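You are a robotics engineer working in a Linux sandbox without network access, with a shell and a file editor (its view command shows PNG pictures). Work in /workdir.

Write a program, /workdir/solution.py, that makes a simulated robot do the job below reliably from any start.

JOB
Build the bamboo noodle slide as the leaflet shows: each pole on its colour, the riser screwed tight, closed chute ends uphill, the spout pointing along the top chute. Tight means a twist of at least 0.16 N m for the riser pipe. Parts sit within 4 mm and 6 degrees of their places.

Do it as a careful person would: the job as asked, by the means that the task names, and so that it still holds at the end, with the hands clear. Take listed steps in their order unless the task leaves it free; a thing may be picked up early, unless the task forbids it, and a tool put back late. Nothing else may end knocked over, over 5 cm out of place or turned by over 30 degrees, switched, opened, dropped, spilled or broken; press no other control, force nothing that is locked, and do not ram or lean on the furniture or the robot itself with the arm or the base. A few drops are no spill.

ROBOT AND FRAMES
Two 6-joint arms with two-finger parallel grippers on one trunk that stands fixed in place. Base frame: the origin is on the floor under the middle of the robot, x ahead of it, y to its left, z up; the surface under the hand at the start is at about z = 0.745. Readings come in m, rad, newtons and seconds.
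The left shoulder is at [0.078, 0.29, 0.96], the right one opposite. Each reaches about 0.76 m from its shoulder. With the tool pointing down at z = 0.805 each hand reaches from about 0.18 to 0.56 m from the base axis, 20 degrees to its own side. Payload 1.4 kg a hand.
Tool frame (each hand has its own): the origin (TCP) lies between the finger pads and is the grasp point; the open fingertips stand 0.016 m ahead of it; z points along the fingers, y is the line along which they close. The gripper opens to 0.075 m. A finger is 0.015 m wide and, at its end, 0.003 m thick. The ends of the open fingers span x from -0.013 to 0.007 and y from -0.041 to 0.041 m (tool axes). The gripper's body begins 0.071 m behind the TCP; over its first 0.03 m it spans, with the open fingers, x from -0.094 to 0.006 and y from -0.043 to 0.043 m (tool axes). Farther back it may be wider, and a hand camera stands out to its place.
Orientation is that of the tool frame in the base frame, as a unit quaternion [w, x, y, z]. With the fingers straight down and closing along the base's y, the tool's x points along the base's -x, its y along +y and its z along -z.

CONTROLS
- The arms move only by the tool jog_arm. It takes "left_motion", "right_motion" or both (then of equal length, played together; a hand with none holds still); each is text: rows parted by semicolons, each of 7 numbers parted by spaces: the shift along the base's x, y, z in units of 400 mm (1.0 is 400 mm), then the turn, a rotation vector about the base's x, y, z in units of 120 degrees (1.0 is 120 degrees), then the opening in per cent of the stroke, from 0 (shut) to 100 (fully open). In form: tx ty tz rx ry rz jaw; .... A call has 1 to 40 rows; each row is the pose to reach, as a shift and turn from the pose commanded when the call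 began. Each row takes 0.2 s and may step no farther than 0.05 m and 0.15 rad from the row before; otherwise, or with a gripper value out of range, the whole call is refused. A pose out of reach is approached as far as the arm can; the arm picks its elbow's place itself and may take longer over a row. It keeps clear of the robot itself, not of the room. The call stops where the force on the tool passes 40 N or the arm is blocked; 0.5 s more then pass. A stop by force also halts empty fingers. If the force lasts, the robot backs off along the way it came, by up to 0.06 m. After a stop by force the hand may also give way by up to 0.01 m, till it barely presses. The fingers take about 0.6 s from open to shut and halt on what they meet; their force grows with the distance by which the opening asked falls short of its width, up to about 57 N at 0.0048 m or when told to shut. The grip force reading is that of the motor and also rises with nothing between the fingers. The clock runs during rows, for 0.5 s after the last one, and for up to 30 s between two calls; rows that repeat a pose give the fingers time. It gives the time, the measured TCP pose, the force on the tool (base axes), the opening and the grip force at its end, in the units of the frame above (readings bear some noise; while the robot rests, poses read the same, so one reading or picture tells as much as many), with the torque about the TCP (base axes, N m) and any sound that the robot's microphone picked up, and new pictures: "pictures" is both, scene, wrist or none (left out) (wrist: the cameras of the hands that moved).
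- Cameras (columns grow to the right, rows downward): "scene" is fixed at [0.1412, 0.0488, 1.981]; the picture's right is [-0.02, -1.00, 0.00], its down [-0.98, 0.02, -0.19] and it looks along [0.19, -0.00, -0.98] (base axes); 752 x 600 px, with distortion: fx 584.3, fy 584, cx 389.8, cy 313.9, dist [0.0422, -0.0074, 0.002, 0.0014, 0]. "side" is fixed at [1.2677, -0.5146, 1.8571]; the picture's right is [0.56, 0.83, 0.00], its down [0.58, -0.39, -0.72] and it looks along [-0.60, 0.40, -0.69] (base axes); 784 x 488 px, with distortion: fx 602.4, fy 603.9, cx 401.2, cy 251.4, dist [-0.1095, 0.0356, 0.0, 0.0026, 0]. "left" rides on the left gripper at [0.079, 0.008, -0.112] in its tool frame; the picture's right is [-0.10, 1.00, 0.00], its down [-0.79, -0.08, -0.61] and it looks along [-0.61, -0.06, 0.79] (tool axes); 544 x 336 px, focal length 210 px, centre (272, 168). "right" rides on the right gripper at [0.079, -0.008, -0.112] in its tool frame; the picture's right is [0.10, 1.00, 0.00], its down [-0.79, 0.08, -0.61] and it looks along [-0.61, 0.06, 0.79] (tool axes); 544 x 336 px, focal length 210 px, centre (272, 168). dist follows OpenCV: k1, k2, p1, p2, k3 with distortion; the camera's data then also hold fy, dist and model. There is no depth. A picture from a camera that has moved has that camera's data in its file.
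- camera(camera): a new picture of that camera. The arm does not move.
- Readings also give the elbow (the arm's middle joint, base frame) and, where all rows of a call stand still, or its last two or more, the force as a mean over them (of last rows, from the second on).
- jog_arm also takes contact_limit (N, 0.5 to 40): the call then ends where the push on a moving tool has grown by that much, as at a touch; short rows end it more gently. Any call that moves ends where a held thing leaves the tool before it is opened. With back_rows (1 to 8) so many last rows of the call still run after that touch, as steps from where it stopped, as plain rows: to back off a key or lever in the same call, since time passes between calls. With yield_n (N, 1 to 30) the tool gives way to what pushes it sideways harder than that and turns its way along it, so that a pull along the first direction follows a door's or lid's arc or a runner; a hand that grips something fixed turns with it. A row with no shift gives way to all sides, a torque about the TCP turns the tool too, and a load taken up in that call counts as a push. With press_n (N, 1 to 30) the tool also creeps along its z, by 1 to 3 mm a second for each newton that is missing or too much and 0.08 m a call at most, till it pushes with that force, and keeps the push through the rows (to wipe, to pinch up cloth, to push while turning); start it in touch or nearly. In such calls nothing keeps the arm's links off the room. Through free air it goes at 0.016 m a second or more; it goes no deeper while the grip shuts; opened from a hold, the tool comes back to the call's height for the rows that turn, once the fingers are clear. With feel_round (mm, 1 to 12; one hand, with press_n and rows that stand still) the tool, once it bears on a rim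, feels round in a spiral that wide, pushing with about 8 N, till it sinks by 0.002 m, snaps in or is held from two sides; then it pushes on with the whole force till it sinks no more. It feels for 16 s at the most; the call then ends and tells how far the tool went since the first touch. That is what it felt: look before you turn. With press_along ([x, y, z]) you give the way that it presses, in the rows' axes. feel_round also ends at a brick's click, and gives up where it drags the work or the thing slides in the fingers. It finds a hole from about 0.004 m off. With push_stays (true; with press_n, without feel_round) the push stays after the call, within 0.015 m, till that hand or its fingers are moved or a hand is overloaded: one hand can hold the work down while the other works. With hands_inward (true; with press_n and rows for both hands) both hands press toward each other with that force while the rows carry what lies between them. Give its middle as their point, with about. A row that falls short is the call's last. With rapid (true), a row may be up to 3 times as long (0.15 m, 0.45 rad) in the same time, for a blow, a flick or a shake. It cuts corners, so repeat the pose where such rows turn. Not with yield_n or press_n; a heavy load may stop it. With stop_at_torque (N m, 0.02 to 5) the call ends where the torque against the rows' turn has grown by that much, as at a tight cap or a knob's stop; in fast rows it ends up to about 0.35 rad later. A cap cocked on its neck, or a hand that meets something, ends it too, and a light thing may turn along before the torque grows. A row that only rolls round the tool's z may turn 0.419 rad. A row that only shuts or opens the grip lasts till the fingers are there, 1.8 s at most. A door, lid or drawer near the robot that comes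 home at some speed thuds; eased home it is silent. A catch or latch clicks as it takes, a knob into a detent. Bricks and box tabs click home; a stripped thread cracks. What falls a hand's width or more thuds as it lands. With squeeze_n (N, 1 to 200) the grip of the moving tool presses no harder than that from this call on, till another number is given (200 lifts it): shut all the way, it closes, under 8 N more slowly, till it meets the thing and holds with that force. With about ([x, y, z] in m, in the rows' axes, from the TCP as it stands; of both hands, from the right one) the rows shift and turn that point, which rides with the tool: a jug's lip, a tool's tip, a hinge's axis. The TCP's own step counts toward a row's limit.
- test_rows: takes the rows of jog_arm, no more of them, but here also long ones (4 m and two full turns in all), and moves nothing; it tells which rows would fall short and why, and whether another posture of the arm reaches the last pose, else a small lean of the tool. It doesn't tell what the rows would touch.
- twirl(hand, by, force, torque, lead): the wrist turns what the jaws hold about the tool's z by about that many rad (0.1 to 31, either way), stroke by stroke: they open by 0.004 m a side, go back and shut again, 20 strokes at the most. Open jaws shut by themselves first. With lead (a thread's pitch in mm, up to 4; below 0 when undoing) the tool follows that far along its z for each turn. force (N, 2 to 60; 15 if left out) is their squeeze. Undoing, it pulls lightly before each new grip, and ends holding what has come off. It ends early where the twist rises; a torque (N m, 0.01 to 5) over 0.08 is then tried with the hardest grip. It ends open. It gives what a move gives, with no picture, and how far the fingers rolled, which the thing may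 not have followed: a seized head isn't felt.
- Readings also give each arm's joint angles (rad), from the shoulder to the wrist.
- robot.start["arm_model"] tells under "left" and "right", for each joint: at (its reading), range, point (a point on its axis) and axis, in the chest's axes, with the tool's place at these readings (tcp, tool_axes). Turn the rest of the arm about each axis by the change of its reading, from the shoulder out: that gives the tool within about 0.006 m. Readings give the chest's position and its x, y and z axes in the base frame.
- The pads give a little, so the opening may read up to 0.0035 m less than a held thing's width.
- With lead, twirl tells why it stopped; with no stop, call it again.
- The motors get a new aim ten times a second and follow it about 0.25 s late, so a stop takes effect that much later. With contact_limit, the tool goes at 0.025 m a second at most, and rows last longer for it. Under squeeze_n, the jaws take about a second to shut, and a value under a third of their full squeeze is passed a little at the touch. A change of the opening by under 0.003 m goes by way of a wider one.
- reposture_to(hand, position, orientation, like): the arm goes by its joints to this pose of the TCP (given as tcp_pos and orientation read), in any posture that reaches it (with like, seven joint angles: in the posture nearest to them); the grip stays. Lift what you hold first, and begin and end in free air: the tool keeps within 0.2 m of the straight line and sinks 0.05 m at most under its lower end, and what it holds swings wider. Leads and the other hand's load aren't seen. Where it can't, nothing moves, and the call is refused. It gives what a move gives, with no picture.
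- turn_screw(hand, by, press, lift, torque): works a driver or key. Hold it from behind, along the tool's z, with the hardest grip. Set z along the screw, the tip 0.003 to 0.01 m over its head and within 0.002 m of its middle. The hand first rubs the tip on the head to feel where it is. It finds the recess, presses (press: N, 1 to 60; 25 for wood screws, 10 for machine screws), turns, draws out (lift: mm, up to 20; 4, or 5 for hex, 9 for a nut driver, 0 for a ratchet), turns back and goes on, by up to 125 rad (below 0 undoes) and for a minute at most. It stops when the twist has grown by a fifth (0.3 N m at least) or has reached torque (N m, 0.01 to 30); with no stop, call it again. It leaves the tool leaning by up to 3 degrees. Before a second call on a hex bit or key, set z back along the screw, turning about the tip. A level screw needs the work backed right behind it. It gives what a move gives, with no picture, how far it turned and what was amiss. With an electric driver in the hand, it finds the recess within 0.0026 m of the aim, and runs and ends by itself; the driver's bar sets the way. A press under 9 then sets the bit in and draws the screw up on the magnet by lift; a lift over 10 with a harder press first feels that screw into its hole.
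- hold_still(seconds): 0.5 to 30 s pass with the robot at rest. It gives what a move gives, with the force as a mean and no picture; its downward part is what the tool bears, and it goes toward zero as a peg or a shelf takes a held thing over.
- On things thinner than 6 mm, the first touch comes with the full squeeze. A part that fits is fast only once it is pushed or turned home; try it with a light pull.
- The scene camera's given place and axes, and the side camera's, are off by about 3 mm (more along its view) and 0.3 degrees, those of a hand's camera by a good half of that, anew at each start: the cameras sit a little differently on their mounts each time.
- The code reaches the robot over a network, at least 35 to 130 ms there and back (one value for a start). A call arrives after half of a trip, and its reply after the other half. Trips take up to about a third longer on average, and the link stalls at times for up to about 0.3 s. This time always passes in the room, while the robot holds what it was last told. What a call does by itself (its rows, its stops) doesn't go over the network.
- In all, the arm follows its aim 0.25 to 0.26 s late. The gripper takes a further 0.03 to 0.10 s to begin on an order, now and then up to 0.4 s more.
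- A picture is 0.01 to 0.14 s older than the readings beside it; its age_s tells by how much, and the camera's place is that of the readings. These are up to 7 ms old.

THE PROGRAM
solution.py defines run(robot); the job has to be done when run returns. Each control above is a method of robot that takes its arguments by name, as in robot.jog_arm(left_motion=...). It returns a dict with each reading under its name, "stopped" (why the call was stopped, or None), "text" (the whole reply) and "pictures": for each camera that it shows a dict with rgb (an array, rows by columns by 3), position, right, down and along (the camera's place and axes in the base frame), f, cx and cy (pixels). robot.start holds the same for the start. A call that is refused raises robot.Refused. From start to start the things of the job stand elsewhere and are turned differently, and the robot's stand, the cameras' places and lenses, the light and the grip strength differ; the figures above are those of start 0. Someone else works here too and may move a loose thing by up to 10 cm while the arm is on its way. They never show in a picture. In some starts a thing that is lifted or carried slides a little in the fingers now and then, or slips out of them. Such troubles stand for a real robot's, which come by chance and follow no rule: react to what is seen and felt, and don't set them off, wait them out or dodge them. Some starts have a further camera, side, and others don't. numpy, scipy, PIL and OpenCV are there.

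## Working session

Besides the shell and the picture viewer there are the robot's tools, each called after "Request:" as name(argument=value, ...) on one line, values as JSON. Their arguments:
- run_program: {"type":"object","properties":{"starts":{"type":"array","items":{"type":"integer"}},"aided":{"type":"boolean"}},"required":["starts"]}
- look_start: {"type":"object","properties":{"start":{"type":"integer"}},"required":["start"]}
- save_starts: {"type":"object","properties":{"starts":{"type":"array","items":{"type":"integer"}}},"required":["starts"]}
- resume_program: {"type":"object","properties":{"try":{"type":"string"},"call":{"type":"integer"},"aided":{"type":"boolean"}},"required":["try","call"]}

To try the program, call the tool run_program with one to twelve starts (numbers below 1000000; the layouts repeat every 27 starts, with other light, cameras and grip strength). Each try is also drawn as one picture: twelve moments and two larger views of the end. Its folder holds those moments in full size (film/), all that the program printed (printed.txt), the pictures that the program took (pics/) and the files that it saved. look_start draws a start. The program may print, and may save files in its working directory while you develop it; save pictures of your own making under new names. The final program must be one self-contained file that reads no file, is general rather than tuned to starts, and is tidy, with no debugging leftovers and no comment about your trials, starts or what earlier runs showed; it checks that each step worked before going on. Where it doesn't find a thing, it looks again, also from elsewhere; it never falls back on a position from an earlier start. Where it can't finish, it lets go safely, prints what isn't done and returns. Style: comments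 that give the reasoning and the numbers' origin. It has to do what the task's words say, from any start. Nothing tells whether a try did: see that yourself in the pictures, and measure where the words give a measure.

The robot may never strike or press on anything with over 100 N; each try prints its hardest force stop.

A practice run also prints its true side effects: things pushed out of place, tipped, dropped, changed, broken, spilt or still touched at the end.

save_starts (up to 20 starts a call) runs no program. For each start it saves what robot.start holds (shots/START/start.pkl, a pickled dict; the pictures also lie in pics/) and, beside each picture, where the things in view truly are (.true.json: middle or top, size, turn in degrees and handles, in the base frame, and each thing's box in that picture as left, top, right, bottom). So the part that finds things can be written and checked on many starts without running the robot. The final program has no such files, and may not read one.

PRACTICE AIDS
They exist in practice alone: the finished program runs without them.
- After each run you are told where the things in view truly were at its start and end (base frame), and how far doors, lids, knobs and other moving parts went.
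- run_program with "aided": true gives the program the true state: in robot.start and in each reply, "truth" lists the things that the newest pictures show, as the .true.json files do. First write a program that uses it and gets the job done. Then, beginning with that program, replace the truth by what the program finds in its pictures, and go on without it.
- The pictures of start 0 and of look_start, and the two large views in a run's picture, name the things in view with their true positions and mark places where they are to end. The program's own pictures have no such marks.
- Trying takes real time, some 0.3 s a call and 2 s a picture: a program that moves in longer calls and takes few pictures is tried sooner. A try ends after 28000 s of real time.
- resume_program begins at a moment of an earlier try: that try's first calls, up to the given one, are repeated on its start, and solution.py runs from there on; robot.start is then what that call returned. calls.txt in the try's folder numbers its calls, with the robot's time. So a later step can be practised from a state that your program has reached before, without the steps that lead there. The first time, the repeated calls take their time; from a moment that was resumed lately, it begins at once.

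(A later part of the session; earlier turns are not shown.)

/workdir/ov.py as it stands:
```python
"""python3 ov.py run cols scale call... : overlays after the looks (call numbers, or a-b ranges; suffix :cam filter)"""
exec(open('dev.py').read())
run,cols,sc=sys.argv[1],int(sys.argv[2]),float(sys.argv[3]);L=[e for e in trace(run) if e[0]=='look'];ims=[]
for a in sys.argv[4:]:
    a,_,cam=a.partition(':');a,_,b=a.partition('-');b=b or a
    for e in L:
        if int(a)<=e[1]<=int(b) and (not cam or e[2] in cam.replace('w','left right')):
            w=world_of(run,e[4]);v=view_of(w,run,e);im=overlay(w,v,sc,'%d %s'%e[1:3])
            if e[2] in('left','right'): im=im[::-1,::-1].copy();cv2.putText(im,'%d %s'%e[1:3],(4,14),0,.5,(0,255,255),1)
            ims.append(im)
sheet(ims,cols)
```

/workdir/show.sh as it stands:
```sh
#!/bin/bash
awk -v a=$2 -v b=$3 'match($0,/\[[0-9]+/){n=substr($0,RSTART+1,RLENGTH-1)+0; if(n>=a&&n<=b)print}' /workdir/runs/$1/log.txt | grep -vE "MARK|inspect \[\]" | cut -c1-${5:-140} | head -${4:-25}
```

View /workdir/v/m.png

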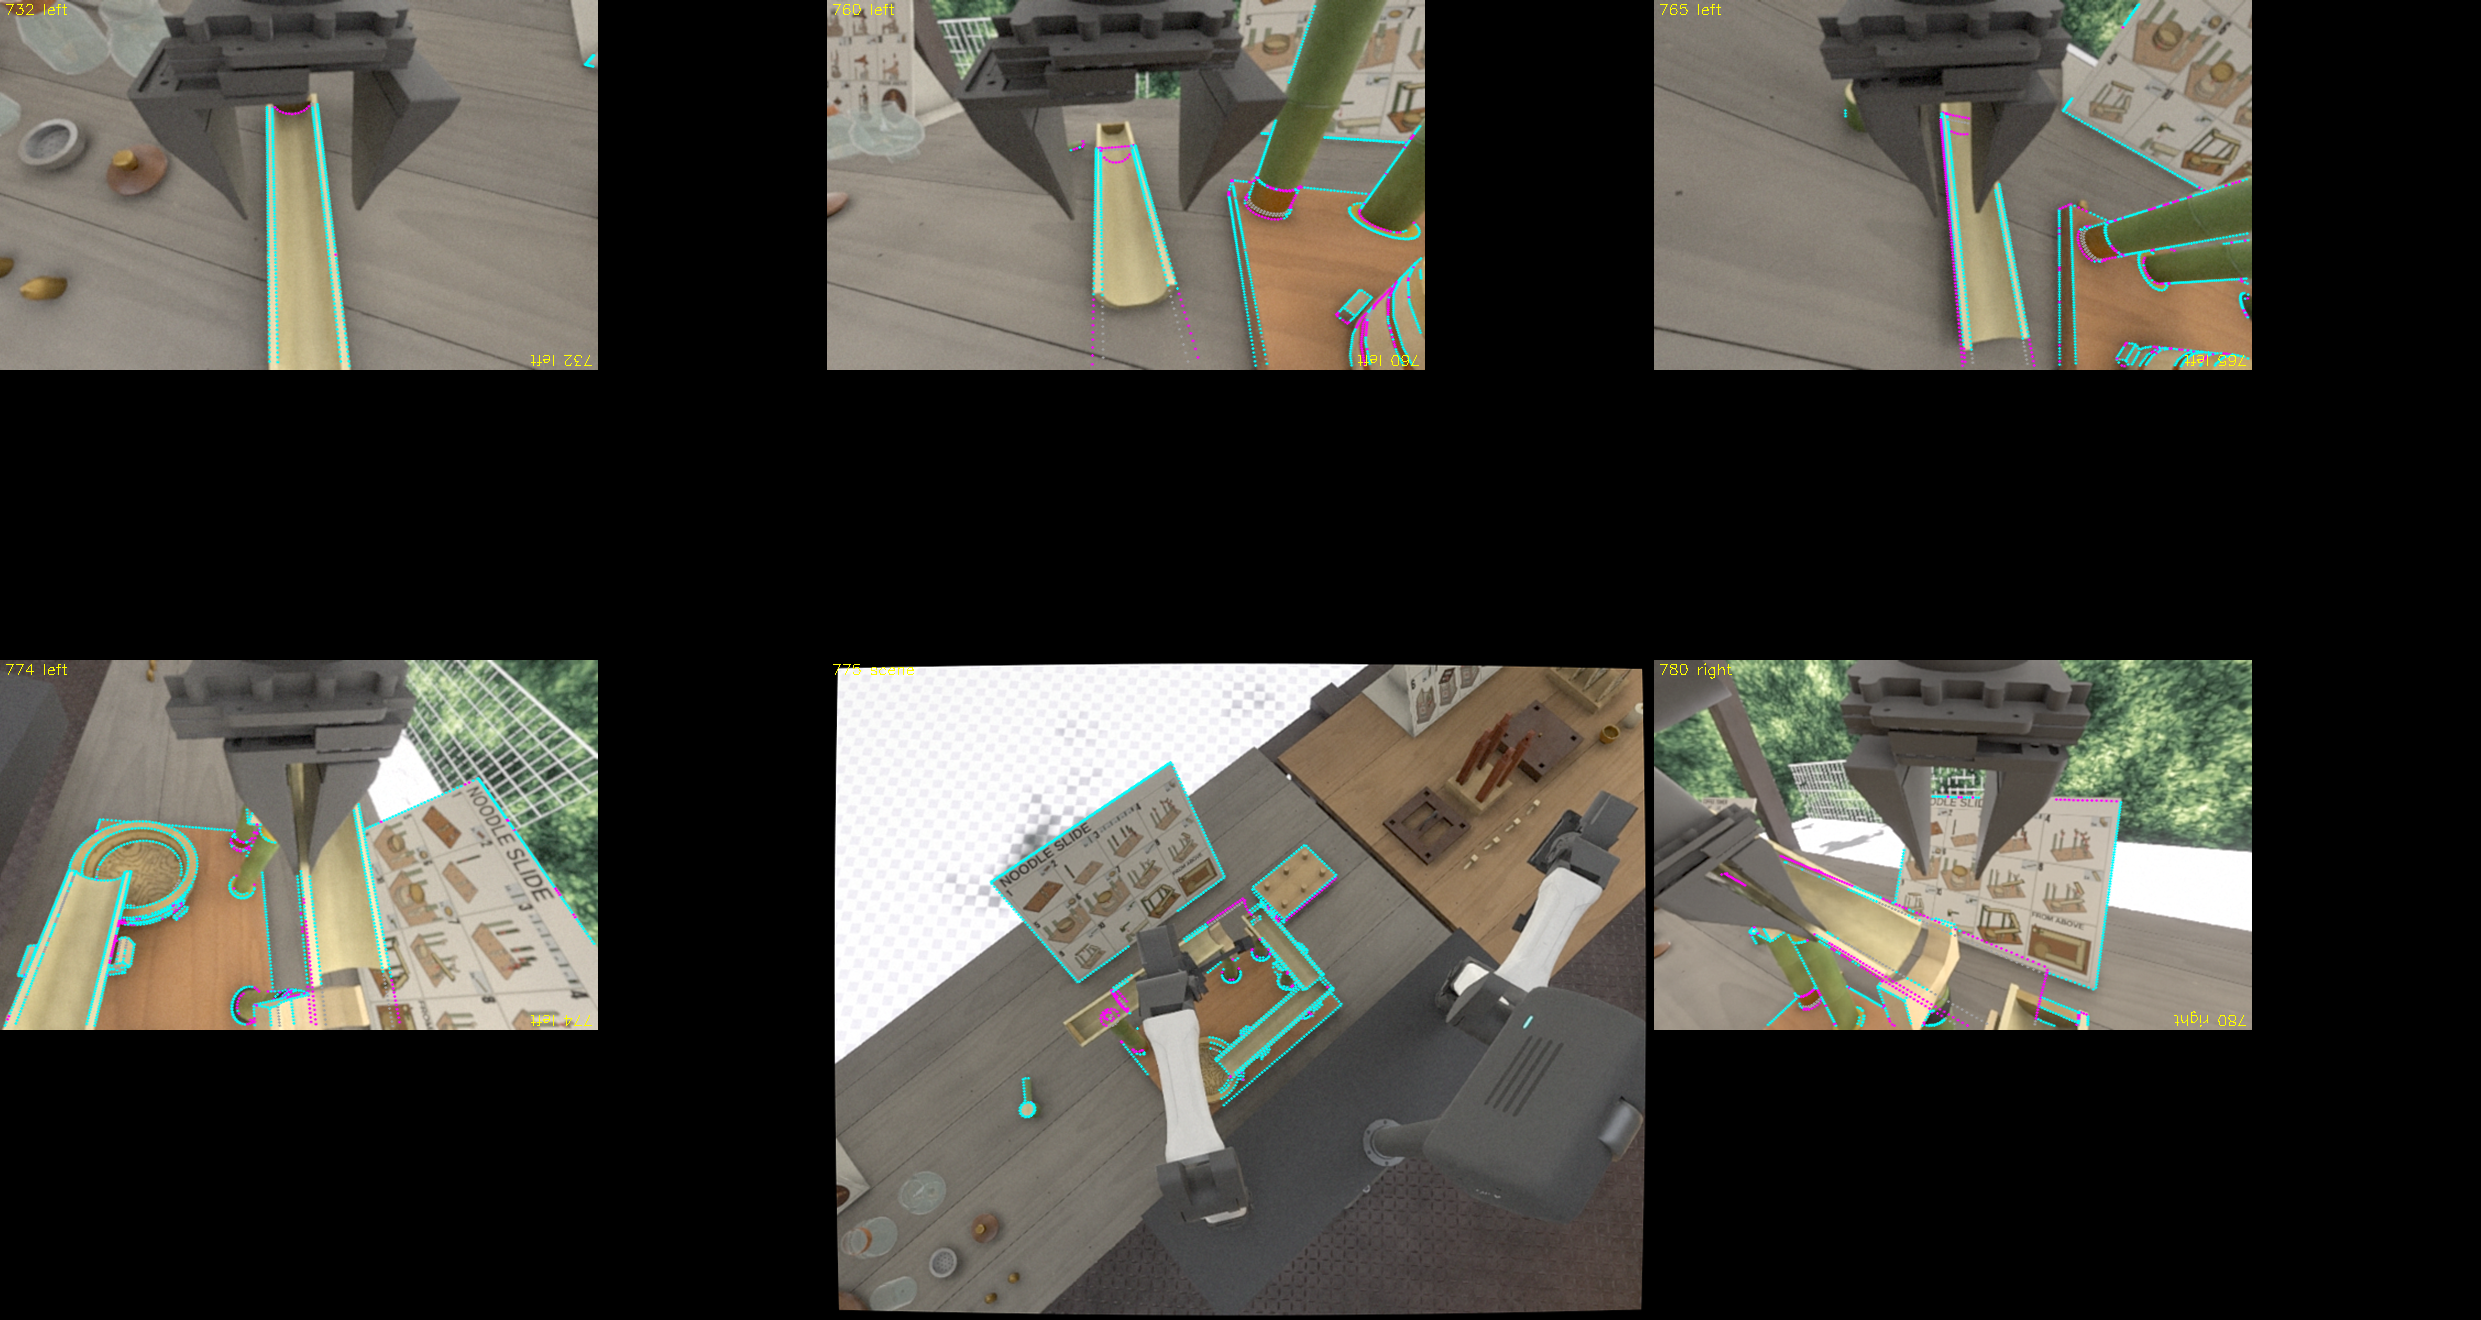

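```bash
cd /workdir && cat m/65_find.py; python3 ov.py 023_start53 4 0.9 729-730:scene 734 740-742:scene 744 746
```

```text
# ----------------------------------------------------------------------------------------- finding

BENCH_AREA = (0.16, -0.68), (0.82, 0.76)


def around(point, reach=0.14):
    """The part of the bench that a thing may have got to; a bystander moves it by 10 cm at most."""
    return np.maximum(point[:2] - reach, BENCH_AREA[0]), np.minimum(point[:2] + reach, BENCH_AREA[1])


def main_paints(shape):
    return tuple(m for m in set(shape.paint) if shape.areas[shape.paint == m].sum() > 0.2 * shape.areas.sum())


class Clue:
    """What a picture shows that the known things do not explain."""

    def __init__(self, world, view, but):
        self.view, self.step = view, 2
        self.scenery = world.scenery(but)
        self.depth, paint, _ = (a.astype(np.float32) for a in world.rays(view, self.scenery).image(self.step))
        self.tint = view.tint(view.rgb[::self.step, ::self.step])
        known = paint > ROBOT
        self.explained = np.maximum(likeness(self.tint, paint.astype(int)) * known, 0.25).astype(np.float32)
        # Paper is nearly as grey as the bench; its print tells it apart.
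        light = self.tint[..., 2]
        busy = cv2.blur(np.minimum(np.abs(light - cv2.blur(light, (3, 3))) / 0.06, 1), (7, 7))
        other = cv2.dilate(((paint > BENCH) | (light > 0.9)).astype(np.uint8), np.ones((5, 5)))
        self.gains = {MATERIAL["paper"]: np.where(other, np.float32(-0.2), busy - 0.3)}

    def gain(self, paint):
        if paint not in self.gains:
            self.gains[paint] = cv2.GaussianBlur(likeness(self.tint, paint) - self.explained, (3, 3), 0.6)
        return self.gains[paint]

    def hint(self, paints, points):
        """The best gain of these materials at or next to the points."""
        if paints not in self.gains:
            self.gains[paints] = cv2.dilate(np.max([self.gain(m) for m in paints], 0), np.ones((3, 3)))
        P = apply(inv(self.view.T), points)
        return sample(self.gains[paints], self.view.pixels(P) / self.step) * self.view.shows(P)

    def cover(self, shape, poses, count):
        """For each pose: how much better the picture is explained with the shape there, and how much
        of it is in sight. Both count as 1 for a shape that is fully seen and large enough."""
        points, normals, paint, area = shape.scatter(count)
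        T = inv(self.view.T) @ poses
        P = apply(T, points)
        facing = -((normals @ np.swapaxes(T[:, :3, :3], 1, 2)) * P).sum(-1)
        pixels = np.maximum(facing, 0) * area * self.view.f[0] ** 2 / np.maximum(P[..., 2], 0.05) ** 3
        uv = self.view.pixels(P) / self.step
        weight = pixels / (pixels.sum(1, keepdims=True) + 200)
        weight *= self.view.shows(P) & (sample(self.depth, np.round(uv)) > P[..., 2] - 0.012)
        gain = np.zeros(weight.shape)
        for m in set(paint):
            gain[:, paint == m] = sample(self.gain(m), uv[:, paint == m])
        return (weight * gain).sum(1), weight.sum(1)


def outlines(world, shape, T, others, views):
    """The traces of a shape at the pose T, each with the pixels that a twist of the shape moves it by."""
    traces = [Trace(world.rays(view, [(shape, T)] + others), 0, shape, T) for view in views]
    return [(t, t.J[:, :6] @ adjoint(inv(t.view.T) @ T)) for t in traces if t.count >= 8]


def fit(world, shape, clues, T, covariance):
    """Moves a shape onto the edges of the pictures: its pose and the counts of Trace.confirmed."""
    taken, counts = np.zeros(6), np.zeros(2)
    for width, reach in ((1, None), (0.4, None), (0, 4), (0, 2.5)):
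        at = T @ twist(taken)
        traces = [Trace(world.rays(c.view, [(shape, at)] + c.scenery), 0, shape, at) for c in clues]
        traces = [t for t in traces if t.count >= 8]
        if not traces:
            break
        jacobians = [adjoint(inv(t.view.T) @ at) for t in traces]
        if reach is None:
            # Many poses are tried at first, so that a nearer but wrong edge does not catch the fit.
            steps = np.random.default_rng(0).multivariate_normal(0 * taken, width ** 2 * covariance, 800, method="eigh")
            votes = np.zeros(len(steps))
            for trace, J in zip(traces, jacobians):
                moves = (steps @ (trace.J[:, :6] @ J).T).astype(np.float32)
                trace.scan(np.clip(2.5 * moves.std() + 1, 2, 25))
                k = slice(None, None, trace.count // 120 + 1)
                miss = (trace.offset[k] - moves[:, k, None]) / (1 + trace.reach / 12)
                votes += (trace.score[k] / (1 + miss ** 2)).max(-1).mean(-1) * trace.count ** 0.5
            T = at @ twist(steps[votes.argmax()])
            continue
        for trace in traces:
            trace.floor[3:6, 3:6] += np.eye(3) * (0.5 / trace.view.f[0]) ** 2
        taken, _, ys = align(traces, jacobians, covariance, taken, reach)
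        counts = np.sum([t.confirmed(y) for t, y in zip(traces, ys)], 0)
    return T @ twist(taken), counts


# A pose, with the shares of the shape's surface and of its edges that the pictures bear out.
Find = namedtuple("Find", "T merit cover edges")
NOTHING = Find(None, 0.0, 0.0, 0.0)


def convincing(found, edges=0.45):
    return found.cover > 0.08 and found.edges > edges


def search(world, body, views, rests=None, area=BENCH_AREA, yaws=None):
    """The pose, flat on the bench within the area, that explains the pictures best.

    Colours pick a few places out of a grid of all places and turns; edges then decide."""
    kind, clues = body.kind, [Clue(world, view, [body]) for view in views]
    shape = Shape(*(moved(b.on_root(), piece) for b in world.things if b.root() is body for piece in b.kind.pieces))
    others = [s for b in world.known([body]) for s in placed(b.kind.solids, b.pose())]
    step = np.clip(shape.radius / 5, 0.007, 0.018)
    places = np.c_[tuple(grid(*(np.arange(a, b, step) for a, b in zip(*area))))]
    paints, ring, guesses = main_paints(shape), wreath(1.4 * shape.radius, TABLE_Z, 0, 12)[:, :3], []

    def surround(clue, x):
        """The same colour all round a place tells of something larger, such as a wooden table."""
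        return np.maximum(clue.hint(paints, np.c_[x[:, :2], 0 * x[:, 0]][:, None] + ring), 0).mean(1)

    for rest in rests or kind.rests[:1]:
        middle = apply(rest, shape.middle)
        period = 2 * PI if abs(rest[2, 2]) < 0.5 else kind.period
        swing = min(1.3 * step / shape.radius, 0.3) if period else 0.0

        def poses(x):
            return (shift(x[:, 0], x[:, 1], level_under(world, x[:, :2], [body])) @ turn(2, x[:, 2])
                    @ shift(-middle[0], -middle[1]) @ rest)

        def score(x, count):
            covers = [np.hstack([c.cover(shape, poses(part), count) for part in np.array_split(x, len(x) // 3000 + 1)]) for c in clues]
            return sum(gain - sight * surround(c, x) for c, (gain, sight) in zip(clues, covers))

        # Only places where some picture has the right colour are worth turning the shape at.
        spots = np.c_[places, level_under(world, places, [body]) + middle[2]]
        hint = sum(c.hint(paints, spots) - surround(c, places) for c in clues)
        k = np.argsort(-hint)[:1500]
        i, yaw = grid(k[hint[k] > 0.1], np.arange(*(yaws or (0, period - 1e-6)), swing) if period else [0.0])
        if not len(i):
            continue
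        x = np.c_[places[i], yaw]
        x = x[np.argsort(-score(x, 60))[:800]]
        x = x[unlike(x, 2 * step, 2 * swing)[:24]]
        for size in (0.6, 0.3):
            moves = np.unique(np.c_[tuple(grid(*[(-1, 0, 1)] * 3))] * [step, step, swing] * size, axis=0)
            tried = x[:, None] + moves
            scores = score(tried.reshape(-1, 3), 160).reshape(len(x), -1)
            x = tried[np.arange(len(x)), scores.argmax(1)]
        for k in np.argsort(-scores.max(1))[unlike(x[np.argsort(-scores.max(1))], 2 * step, 2 * swing)]:
            T = poses(x[k:k + 1])[0]
            if kind.balls is None or gaps(others, apply(T, kind.balls[:, :3]), kind.balls[:, 3]).min() > -0.014:
                guesses.append((scores[k].max(), T, swing))
    guesses.sort(key=lambda guess: -guess[0])

    def fitted(T, swing):
        A = adjoint(inv(T) @ shift(*apply(T, shape.middle)))
        return judge(world, shape, clues, T, A @ spread([0.7 * step] * 2, 0.0003, 0.003, 0.003, 0.7 * swing) @ A.T), swing

    finds = []
    for k, (value, T, swing) in enumerate(guesses[:16]):
        convinced = any(find.edges > 0.65 for find, _ in finds)
        if value < 0.03 or (convinced and (k >= 6 or value < 0.5 * guesses[0][0])):
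            break
        finds.append(fitted(T, swing))
    if not finds:
        return NOTHING
    best, swing = max(finds, key=lambda find: find[0].merit)
    for _ in range(2 if best.edges < 0.8 else 0):
        best = max(best, fitted(best.T, swing)[0], key=lambda find: find.merit)
    return best


def search_askew(world, body, views, area):
    """The same for a part that may lean on other things or lie on top of them, turned anyhow.

    Random poses that cover a spot of the right colour are improved step by step."""
    shape, clues, rng = body.kind.shape, [Clue(world, view, [body]) for view in views], np.random.default_rng(0)
    solids = FURNITURE[:1] + [s for b in world.known([body]) for s in placed(b.kind.solids, b.pose())]
    skin, scale = shape.scatter(80)[0], np.r_[[0.008] * 3, [min(0.012 / shape.radius, 0.3)] * 3]
    spots = rng.uniform((*area[0], TABLE_Z), (*area[1], 1.06), (100000, 3))
    spots = spots[np.minimum(gaps(solids, spots, 0.0), spots[:, 2] - TABLE_Z) < FAR]
    spots = spots[np.argsort(-sum(clue.hint(main_paints(shape), spots) for clue in clues))[:400]]

    def score(poses):
        """It has to touch something, and may not sink into the bench or the board."""
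        points = apply(poses, skin)
        over = points[..., 2] - level_under(world, points[..., :2].reshape(-1, 2)).reshape(len(poses), -1)
        afloat = np.minimum(gaps(solids, points, 0.0), over).min(1)
        return (sum(clue.cover(shape, poses, 80)[0] for clue in clues) / len(clues)
                - 15 * (np.maximum(afloat - 0.004, 0) + np.maximum(-over.min(1) - 0.002, 0)))

    def jitter(poses, size, count):
        return poses[:, None] @ shift(*shape.middle) @ twist(size * scale * rng.normal(size=(count, 6))) @ shift(*-shape.middle)

    poses = shift(*rng.choice(spots, 12000).T)
    poses[:, :3, :3] = Rotation.from_quat(rng.normal(size=(len(poses), 4))).as_matrix()
    poses = poses @ shift(*-rng.choice(skin, len(poses)).T)
    scores = score(poses)
    for size, keep in ((2, 120), (1.4, 80), (1, 60), (1, 40), (0.7, 40), (0.5, 30), (0.3, 30)):
        best = poses[np.argsort(-scores)[:keep]]
        tried = np.concatenate([best[:, None], jitter(best, size, 30)], 1)
        scores = score(tried.reshape(-1, 4, 4)).reshape(keep, -1)
        poses, scores = tried[np.arange(keep), scores.argmax(1)], scores.max(1)
    A = adjoint(shift(*shape.middle))
    slack = A @ spread(0.5 * scale) @ A.T
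    best = max((judge(world, shape, clues, T, slack) for T in poses[np.argsort(-scores)[:10]]), key=lambda found: found.merit)
    return max(best, judge(world, shape, clues, best.T, slack / 2), key=lambda found: found.merit)


def search_fallen(world, body, views, area):
    """A free pose can be bent to match more edges, so it has to beat a flat one clearly."""
    flat = search(world, body, views, body.kind.rests, area)
    askew = NOTHING if flat.edges > 0.8 else search_askew(world, body, views, area)
    say('  fallen', body.name, flat[1:], askew[1:])
    return askew if askew.merit > 1.15 * flat.merit else flat


def judge(world, shape, clues, T, covariance):
    T, (hits, count) = fit(world, shape, clues, T, covariance)
    gain, sight = np.sum([c.cover(shape, T[None], 300) for c in clues], 0)[:, 0]
    edges = hits / (count + 6)
    return Find(T, max(gain, 0) ** 0.5 * edges ** 2, gain / (sight + 0.15), edges)


def refit(world, body, views, slack):
    """The best pose within the covariance "slack" of the believed one."""
    shape, clues = body.kind.shape, [Clue(world, view, [body]) for view in views]
    poses = body.pose() @ twist(np.random.default_rng(0).multivariate_normal(np.zeros(6), slack, 500, method="eigh"))
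    poses = poses[np.argsort(-sum(clue.cover(shape, poses, 200)[0] for clue in clues))[:5]]
    best = max((judge(world, shape, clues, T, slack / 9) for T in [body.pose(), *poses]), key=lambda find: find.merit)
    return max(best, judge(world, shape, clues, best.T, slack / 25), key=lambda find: find.merit)


def slipped(world, body, views, slack):
    """A pose within the slack at which clearly more edges match than at the believed one, or None.

    A pipe that slides along its axis still matches with its long sides, and these outvote its ends.
    So the directions that the matching edges tell least about are searched one by one."""
    variances, axes = np.linalg.eigh(slack)
    root, told = axes * np.sqrt(np.maximum(variances, 0)), np.zeros((6, 6))
    traces = [(trace, J @ root) for trace, J in outlines(world, body.kind.shape, body.pose(), world.scenery([body]), views)]
    for trace, J in traces:
        trace.scan(np.clip(2 * norm(J).max(), 2, 25))
        told += (J.T * trace.hits(np.zeros(trace.count))) @ J
    steps = (np.linspace(-2, 2, 81)[:, None, None] * np.linalg.eigh(told)[1].T).reshape(-1, 6)
    gains = sum(t.hits(steps @ J.T).sum(1) - t.hits(np.zeros(t.count)).sum() for t, J in traces) + np.zeros(len(steps))
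    step, points = twist(root @ steps[gains.argmax()]), body.kind.shape.points
    far = norm(apply(body.kind.like(step, np.eye(4)), points) - points).max() > 0.0025
    # An end that is seen from close by has some twenty points.
    return body.pose() @ step if far and gains.max() > 10 else None


def unlike(x, distance, angle):
    """Indices of the rows (x, y, turn) that are not close to an earlier one."""
    close = (norm(x[:, None, :2] - x[:, :2]) < distance) & (np.abs(wrap(x[:, None, 2] - x[:, 2])) <= angle)
    return np.flatnonzero(~np.tril(close, -1).any(1))


def find(world, body, views, **how):
    """Searches for a thing that is not yet known and takes it into the world."""
    found = search(world, body, views, **how) if body.T is None else NOTHING
    if convincing(found):
        body.lay(found.T, 0.005, 0.02 + 0.001 / body.kind.shape.radius)
        body.ends_seen = 0.0
    return convincing(found)


def find_all(world, views):
    """Looks for all that is not yet known, large things first, since they explain most."""
    for body in [world.rack, world.tub, world.strainer] + [world.chutes[s] for s in ("long", "medium", "short")] + [world.spout]:
        find(world, body, views)
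    for fork in world.forks:
        if fork.T is None and not find(world, fork, views):
            break
    # The leaflet stands behind the board and faces the robot.
    x, y = world.board.T[:2, 3]
    find(world, world.leaflet, views, area=((x + 0.17, y - 0.35), (x + 0.55, y + 0.35)), yaws=(-0.4, 0.4))


def sort_chutes(world, views):
    """Deals the three lengths out to the chutes that have been found, all at once: with an end in the
    shade a short one passes for a longer one, but then the longer one is left over.

    Tells by how many edge points the best deal leads."""
    chutes = [chute for chute in world.chutes.values() if chute.site is None]
    places, table = [c for c in chutes if c.T is not None], {}

    def support(shape, T, others):
        """Matching edge points less half of all, at the best of a few places along the chute."""
        traces, slides = outlines(world, shape, T, others, views), np.linspace(-0.01, 0.01, 21)
        score = 0 * slides
        for trace, J in traces:
            trace.scan(np.clip(0.01 * np.abs(J[:, 0]).max(), 2, 25))
            score += trace.hits(slides[:, None] * J[:, 0]).sum(1) - trace.telling.sum() / 2
        return score.max(), T @ shift(slides[score.argmax()])

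    for place in places:
        for chute in chutes:
            spare = np.ptp(chute.kind.shape.points[:, 0]) - np.ptp(place.kind.shape.points[:, 0])
            table[place, chute] = max((support(chute.kind.shape, place.pose() @ shift(x), world.scenery([place]))
                                       for x in {-spare / 2, 0, spare / 2}), key=lambda result: result[0])
    deals = [list(zip(places, deal)) for deal in permutations(chutes, len(places))]
    scores = np.array([sum(table[pair][0] for pair in deal) for deal in deals] + [-np.inf])
    changes = [(place, chute, place.ends_seen) for place, chute in deals[scores.argmax()] if place is not chute]
    for place, _, _ in changes:
        place.T = None
    for place, chute, evidence in changes:
        chute.lay(table[place, chute][1], 0.002, 0.005)
        chute.ends_seen = evidence
    return np.ptp(np.sort(scores)[-2:])


def orient(world, chute, view):
    """Turns a chute end for end if the picture says so. The wall at its closed end is browner than
    the cane, by 0.08 or more in log(red / green); half of that parts the two cases."""
    others, cane, wall = world.scenery([chute]), MATERIAL["cane"], MATERIAL["wicker"]
    (_, this, owner), (_, other, _) = (world.rays(view, [(chute.kind.shape, chute.pose() @ turn(2, yaw))] + others).image(1)
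                                       for yaw in (0, PI))
    red, this, other = view.tint(view.rgb[owner == 0])[:, 0], this[owner == 0], other[owner == 0]
    plain = red[(this == cane) & (other == cane)]
    for sign, end in ((1, red[(this == wall) & (other == cane)]), (-1, red[(this == cane) & (other == wall)])):
        if len(plain) > 50 and len(end):
            chute.ends_seen += sign * np.clip((end.mean() - np.median(plain)) / 0.04 - 1, -1, 1) * min(len(end) / 40, 1)
    if chute.ends_seen < 0:
        chute.put(chute.parent, chute.pose() @ turn(2, PI), chute.lying(0.003, 0.015))
        chute.ends_seen *= -1
```

View /workdir/v/m.png

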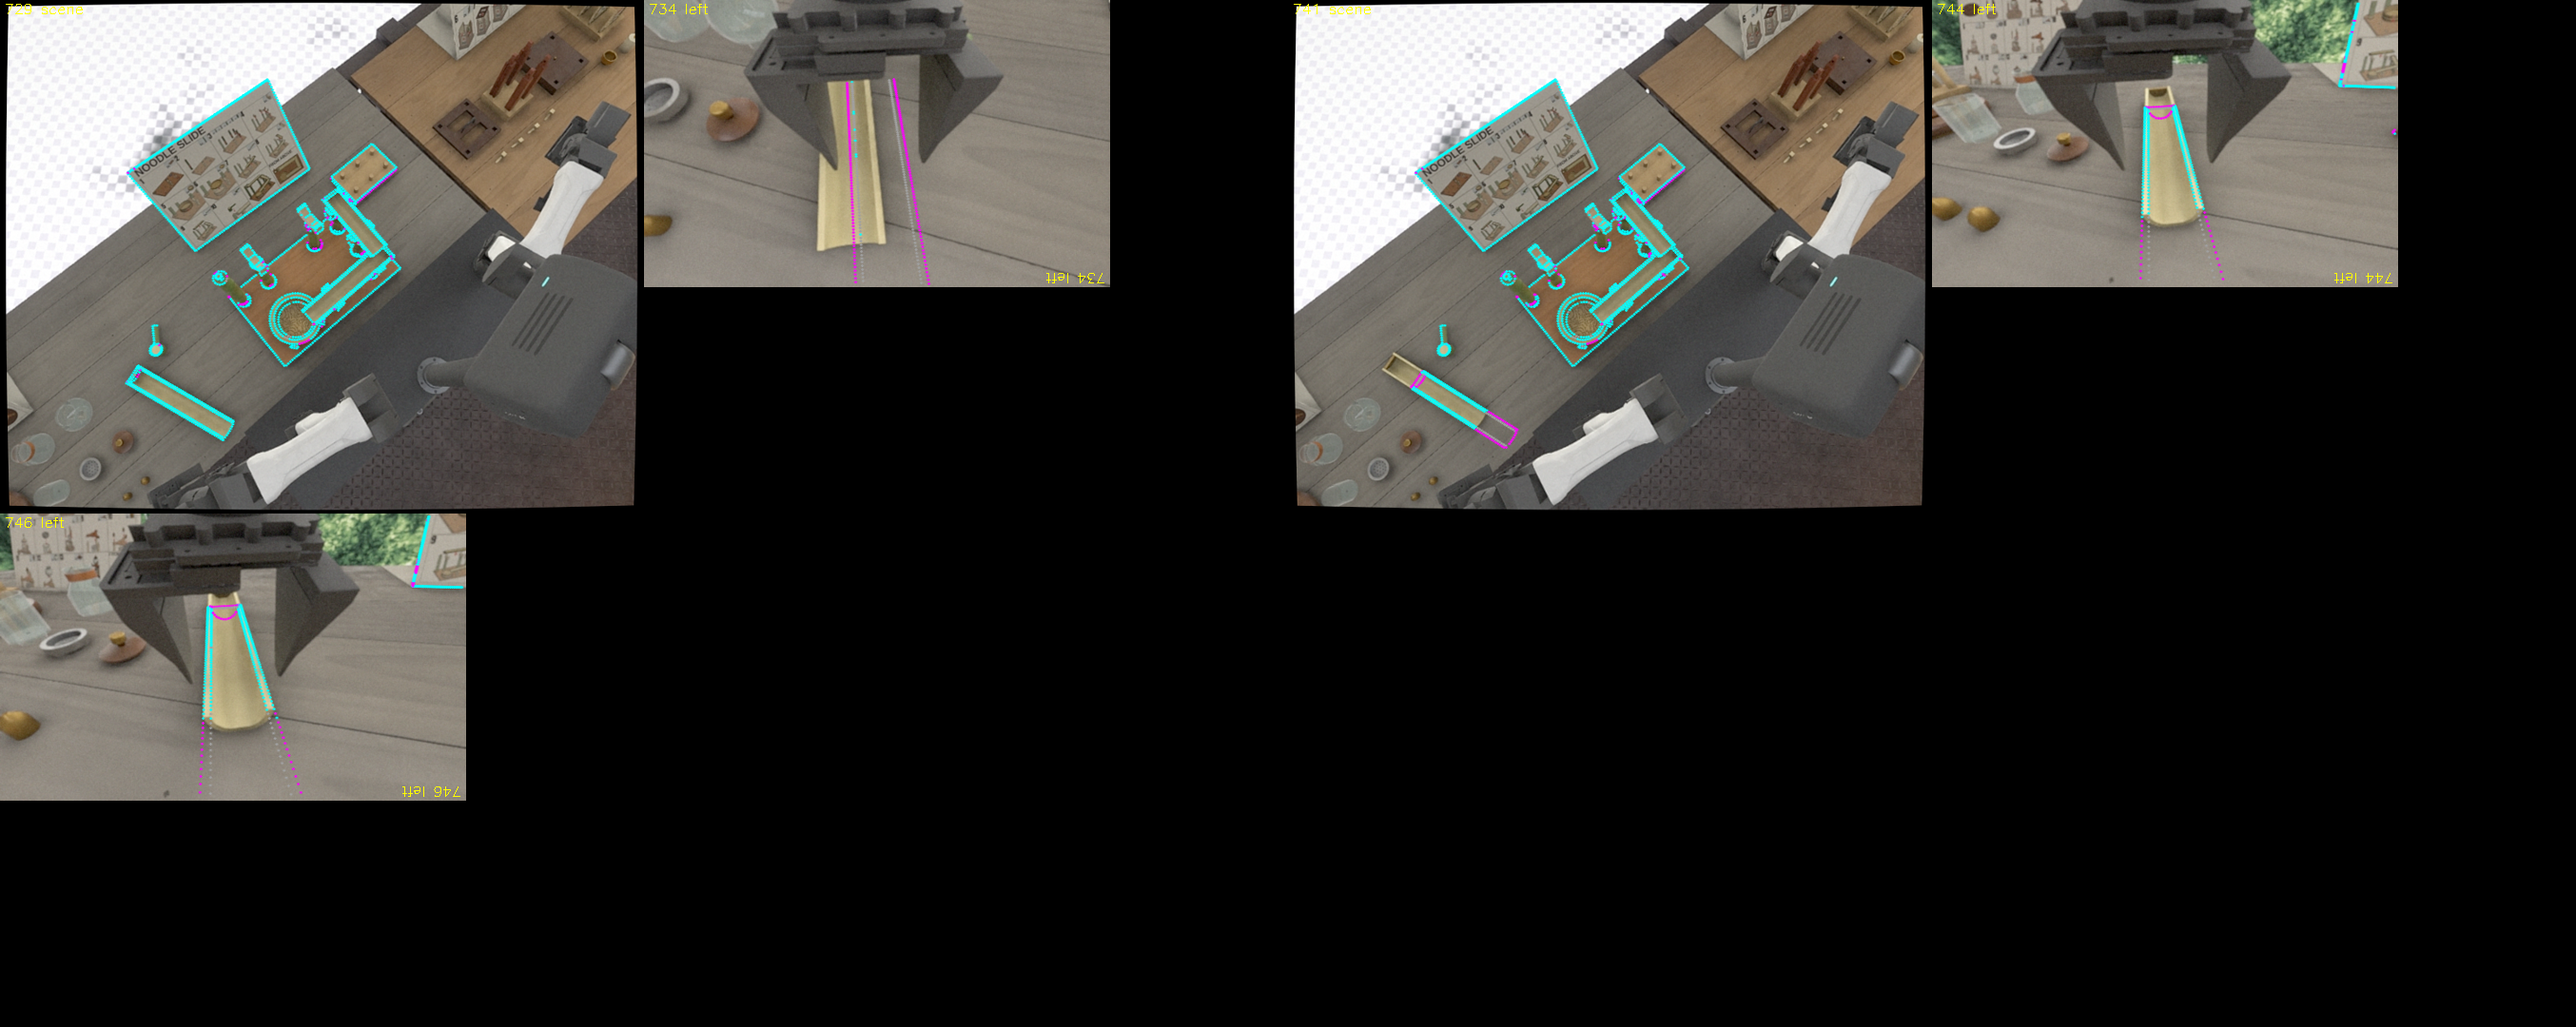

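```bash
cd /workdir && for s in 46 47 34 28 58; do echo == $s; grep FINAL runs/023_start$s/log.txt | grep -E "chute|spout|tub|strain" | cut -d' ' -f4-; done; grep FINAL runs/023_start53/log.txt | grep fork; grep -E "RESULT.*chute site" runs/023_start{46,47,34,28,58}/log.txt | cut -d' ' -f1,4-20 | cut -c1-120;  ./show.sh 023_start58 840 890 30 150
```

```text
== 46
tub [1.  0.6 0.7] [ 0.1 -0.2  0. ]
strainer [-1.2 -0.6 -1. ] [-0.1  0.3  0. ]
medium chute [-1.5 -0.3  1. ] [0.2 0.6 0.2]
short chute [ 0.8 -0.2  0.4] [-0.  -0.1  0.1]
long chute [ 1.4 -0.2  0.6] [0.1 0.3 0.2]
spout [-0.8 -0.2  0.1] [-0.7  1.2 -0.4]
== 47
tub [ 0.3 -0.3  0.8] [ 0. -0.  0.]
strainer [-0.8 -0.5 -1. ] [ 0.2  0.1 -0. ]
medium chute [ 0.8 -0.1  0.8] [0.2 0.4 0. ]
short chute [ 1.1 -0.8  0.6] [ 0.2 -0.   0. ]
long chute [2.6 0.1 0.5] [-0.1  0.2 -0.1]
spout [-0.  -0.4 -0.1] [-0.7  0.4 -0.4]
== 34
tub [ 1.2 -0.5  0.6] [ 0.1  0.4 -0. ]
strainer [-0.3 -1.5 -1. ] [-0.2 -0.3 -0. ]
medium chute [-0.2  0.5  0.6] [0.5 0.4 0. ]
short chute [0.6 0.3 0.4] [0.1 0.  0.1]
long chute [ 1.5 -0.1  0.2] [0.3 0.3 0.1]
spout [-0.4  0.3 -0.1] [ 0.   2.2 -1.3]
== 28
tub [0.4 1.8 0.7] [ 0.4 -0.1  0. ]
strainer [-0.2 -1.3 -1. ] [-0.4  0.2  0. ]
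medium chute [-1.2 -0.5  0.6] [-0.1  0.4 -0.2]
short chute [1.8 0.2 0.4] [-0.  -0.1 -0.2]
long chute [ 1.6 -0.1  0.7] [ 0.2  0.3 -0.1]
spout [-0.4  0.6  0.5] [ 0.   0.8 -0.3]
== 58
tub [0.2 0.8 0.6] [ 0.1  0.5 -0. ]
strainer [ 1.1 -1.2 -1.2] [-0.2 -0.5 -0. ]
medium chute [-2.1 -1.1  1.7] [-2.9  0.5  0.1]
short chute [ 0.4 -0.1  0.3] [-0.2  0.1  0.3]
long chute [1.7 0.  0.5] [ 1.   0.3 -0.1]
spout [-0.3 -0.2  0.4] [-0.3  1.3  2.8]
[1005 1826s] FINAL fork [-0.4 -0.1 -0.1] [-0.  -0.1  0.5]
[1005 1826s] FINAL fork [-0.2 -0.  -0. ] [ 0.1  0.2 -0.6]
[1005 1826s] FINAL fork [-0.  -0.6 -0.1] [-0.2  0.1  0.5]
[1005 1826s] FINAL fork [-0.3 -0.4  0.3] [ 0.   0.8 -0.8]
[1005 1826s] FINAL fork [ 0.4 -0.1 -0. ] [ 0.1 -0.1 -0.3]
runs/023_start46/log.txt:[793 medium chute site [-1.3114 -0.7322  0.6583] [-0.4237  0.3856  0.2305] [421.468 567.   ]
runs/023_start46/log.txt:[846 short chute site [ 0.6983 -0.2998  0.9643] [-0.8245 -0.0292  0.0537] [391.3913 470.   
runs/023_start46/log.txt:[899 long chute site [-0.0049  0.1289  0.4086] [0.0608 0.0471 0.088 ] [385.1354 488.   
runs/023_start47/log.txt:[673 medium chute site [ 0.406  -0.4131  0.3588] [-0.434   0.4517  0.0038] [351.5639 455.
runs/023_start47/log.txt:[708 short chute site [ 0.5827 -1.2598  0.6627] [-0.4222 -0.0248 -0.1319] [304.6046 414.    ]
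runs/023_start47/log.txt:[761 long chute site [1.1313 0.1733 0.5777] [ 0.0777  0.1996 -0.0891] [261.5214 322.    ]
runs/023_start34/log.txt:[780 medium chute site [-0.0657  0.2731  0.5917] [-0.2726  0.3594  0.0073] [373.2621 452.  
runs/023_start34/log.txt:[814 short chute site [ 0.1191 -0.0035  0.6925] [-0.1436 -0.0072  0.0978] [339.0037 415.   
runs/023_start34/log.txt:[884 long chute site [-0.1766 -0.3127  0.3804] [ 0.1716 -0.0156 -0.1551] [398.8436 503.    ]
runs/023_start28/log.txt:[809 medium chute site [-1.6013 -0.4772  0.7648] [ 0.0687  0.1837 -0.2347] [399.1832 498.   
runs/023_start28/log.txt:[886 short chute site [1.4694 0.2101 0.69  ] [-0.3373 -0.1366 -0.2916] [433.0377 517.    ]
runs/023_start28/log.txt:[940 long chute site [0.4829 0.0665 0.4665] [ 0.1277  0.0518 -0.1904] [385.4718 502.    ]
runs/023_start58/log.txt:[693 medium chute site [-0.3124 -0.8052  0.4199] [-0.4334  0.345  -0.15  ] [362.6227 410. 
runs/023_start58/log.txt:[807 long chute site [ 0.8833 -0.421   0.5058] [ 0.1796  0.2454 -0.1167] [203.0931 250. 
[843 1457s] RESULT spout site [-0.7994  1.0304  0.5621] [0.8631 0.8449 0.9829] [139.9632 187.    ] True
[848 1471s] inspect ['blue pole 4/11']
[851 1477s] examine strainer [81.9112 88.    ]
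[851 1477s] audit strainer [ 1.1509 -1.7962 -1.3372]
[859 1493s] examine short chute [ 95.8451 121.    ]
[859 1493s] audit short chute [ 0.2605 -0.4978  0.177 ]
[867 1515s] examine medium chute [114.1496 233.    ]
[867 1515s] refit medium chute 114.1496 233.0 (0.2649, 0.4512, 0.6338) [-0.0115 -0.0037 -0.0008 -0.0753  0.0013  0.0002]
[867 1515s] audit medium chute [-12.1077  -2.8776  -0.3597]
[876 1546s] examine long chute [251.9617 281.    ]
[876 1546s] audit long chute [1.5968 0.043  0.5246]
[878 1549s] examine spout [70.2746 90.    ]
[878 1549s] audit spout [-0.1317  0.3082  0.3114]
[884 1562s] examine medium chute [ 72.3104 212.    ]
[884 1562s] refit medium chute 72.3103 212.0 (0.3069, 0.2780, 0.7714) [0.0093 0.0003 0.0021 0.0217 0.0099 0.0024]
[886 1570s] FINAL riser [ 0.  -0.3  1. ] [-0. -0. -0.]
[886 1570s] FINAL yellow pole [0.1 0.2 0.6] [ 0.  -0.1  0. ]
[886 1570s] FINAL black pole [ 0.   0.5 -0.1] [-0.1  0.1  0. ]
[886 1570s] FINAL blue pole [0.2 0.1 0.1] [-0.  -0.1 -0. ]
[886 1570s] FINAL white pole [-0.   0.1  0.2] [ 0.1  0.1 -0. ]
[886 1570s] FINAL red pole [0.1 0.3 0.6] [-0.1  0.2  0. ]
[886 1570s] FINAL fork [ 0.2  0.3 -0.1] [-0.1  0.  -0.1]
[886 1570s] FINAL fork [0.1 0.3 0. ] [0.  0.  0.1]
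[886 1570s] FINAL fork [-0.2  0.4 -0. ] [ 0.1  0.1 -0.2]
[886 1570s] FINAL fork [-0.4  0.3  0.1] [ 0.3  0.2 -0.6]
[886 1570s] FINAL fork [ 0.5 -0.4 -0. ] [-0.2  0.3  0.8]
[886 1570s] FINAL tub [0.2 0.8 0.6] [ 0.1  0.5 -0. ]
[886 1570s] FINAL strainer [ 1.1 -1.2 -1.2] [-0.2 -0.5 -0. ]
[886 1570s] FINAL medium chute [-2.1 -1.1  1.7] [-2.9  0.5  0.1]
[886 1570s] FINAL short chute [ 0.4 -0.1  0.3] [-0.2  0.1  0.3]
```

```bash
cd /workdir && ./show.sh 023_start58 808 843 30 150; python3 ov.py 023_start58 3 1.2 838-843:w 867 878 884
```

```text
[812 1412s] inspect ['blue pole 3/11']
[812 1412s] PLAN spout right direct 1.75 [ 0.0377 -0.0096  0.0257] [-0.3157  0.8365 -0.4478] 0.012
[814 1418s] pregrasp spout [47.822 81.   ] [-0.0002  0.0004 -0.      0.0005  0.0017 -0.0082]
[818 1425s] at [-0.001  -0.0002  0.0006  0.0008 -0.0085  0.0034] [0.9 0.2 0.1]
[819 1426s] shut 0.0114 0.012 [-0.01  0.85  1.63]
[821 1429s] load spout [ 0.0017  0.0001 -0.0003  0.0021  0.0045 -0.0353] [26.9978 60.    ] 0.0114
[821 1429s] refit spout 26.9977 60.0 (0.0949, 0.2430, 0.4629) [ 0.0038  0.0004  0.0018  0.071   0.0243 -0.0162]
[821 1429s] then direct 0.15
[825 1436s] load spout [ 0.0018  0.0004 -0.0006 -0.0119 -0.0056 -0.035 ] [124.518 164.   ] 0.0114
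[826 1438s] watch 14 [0.0009] 0.0013
[829 1443s] load spout [ 0.0019  0.0004 -0.0006 -0.0137  0.0037 -0.032 ] [147.0779 191.    ] 0.0114
[833 1447s]  step [ 0.0548 -1.0103 18.0105]
[834 1448s]  step [-0.2879 -0.3674 18.5419]
[834 1448s] hover [-0.0564 -0.1338] [0.5481 0.4322 0.4547]
[835 1450s]  first [0.3091 0.3482 4.9822] [0.2 1.  0.8]
[838 1452s] load spout [ 0.0016  0.0004 -0.0006 -0.0133  0.0039 -0.031 ] [131.4207 170.    ] 0.0114
[838 1452s]  down [-1.1128  0.4997  0.2296] [0.9 2.3 1.8]
[843 1457s] RESULT spout site [-0.7994  1.0304  0.5621] [0.8631 0.8449 0.9829] [139.9632 187.    ] True
```

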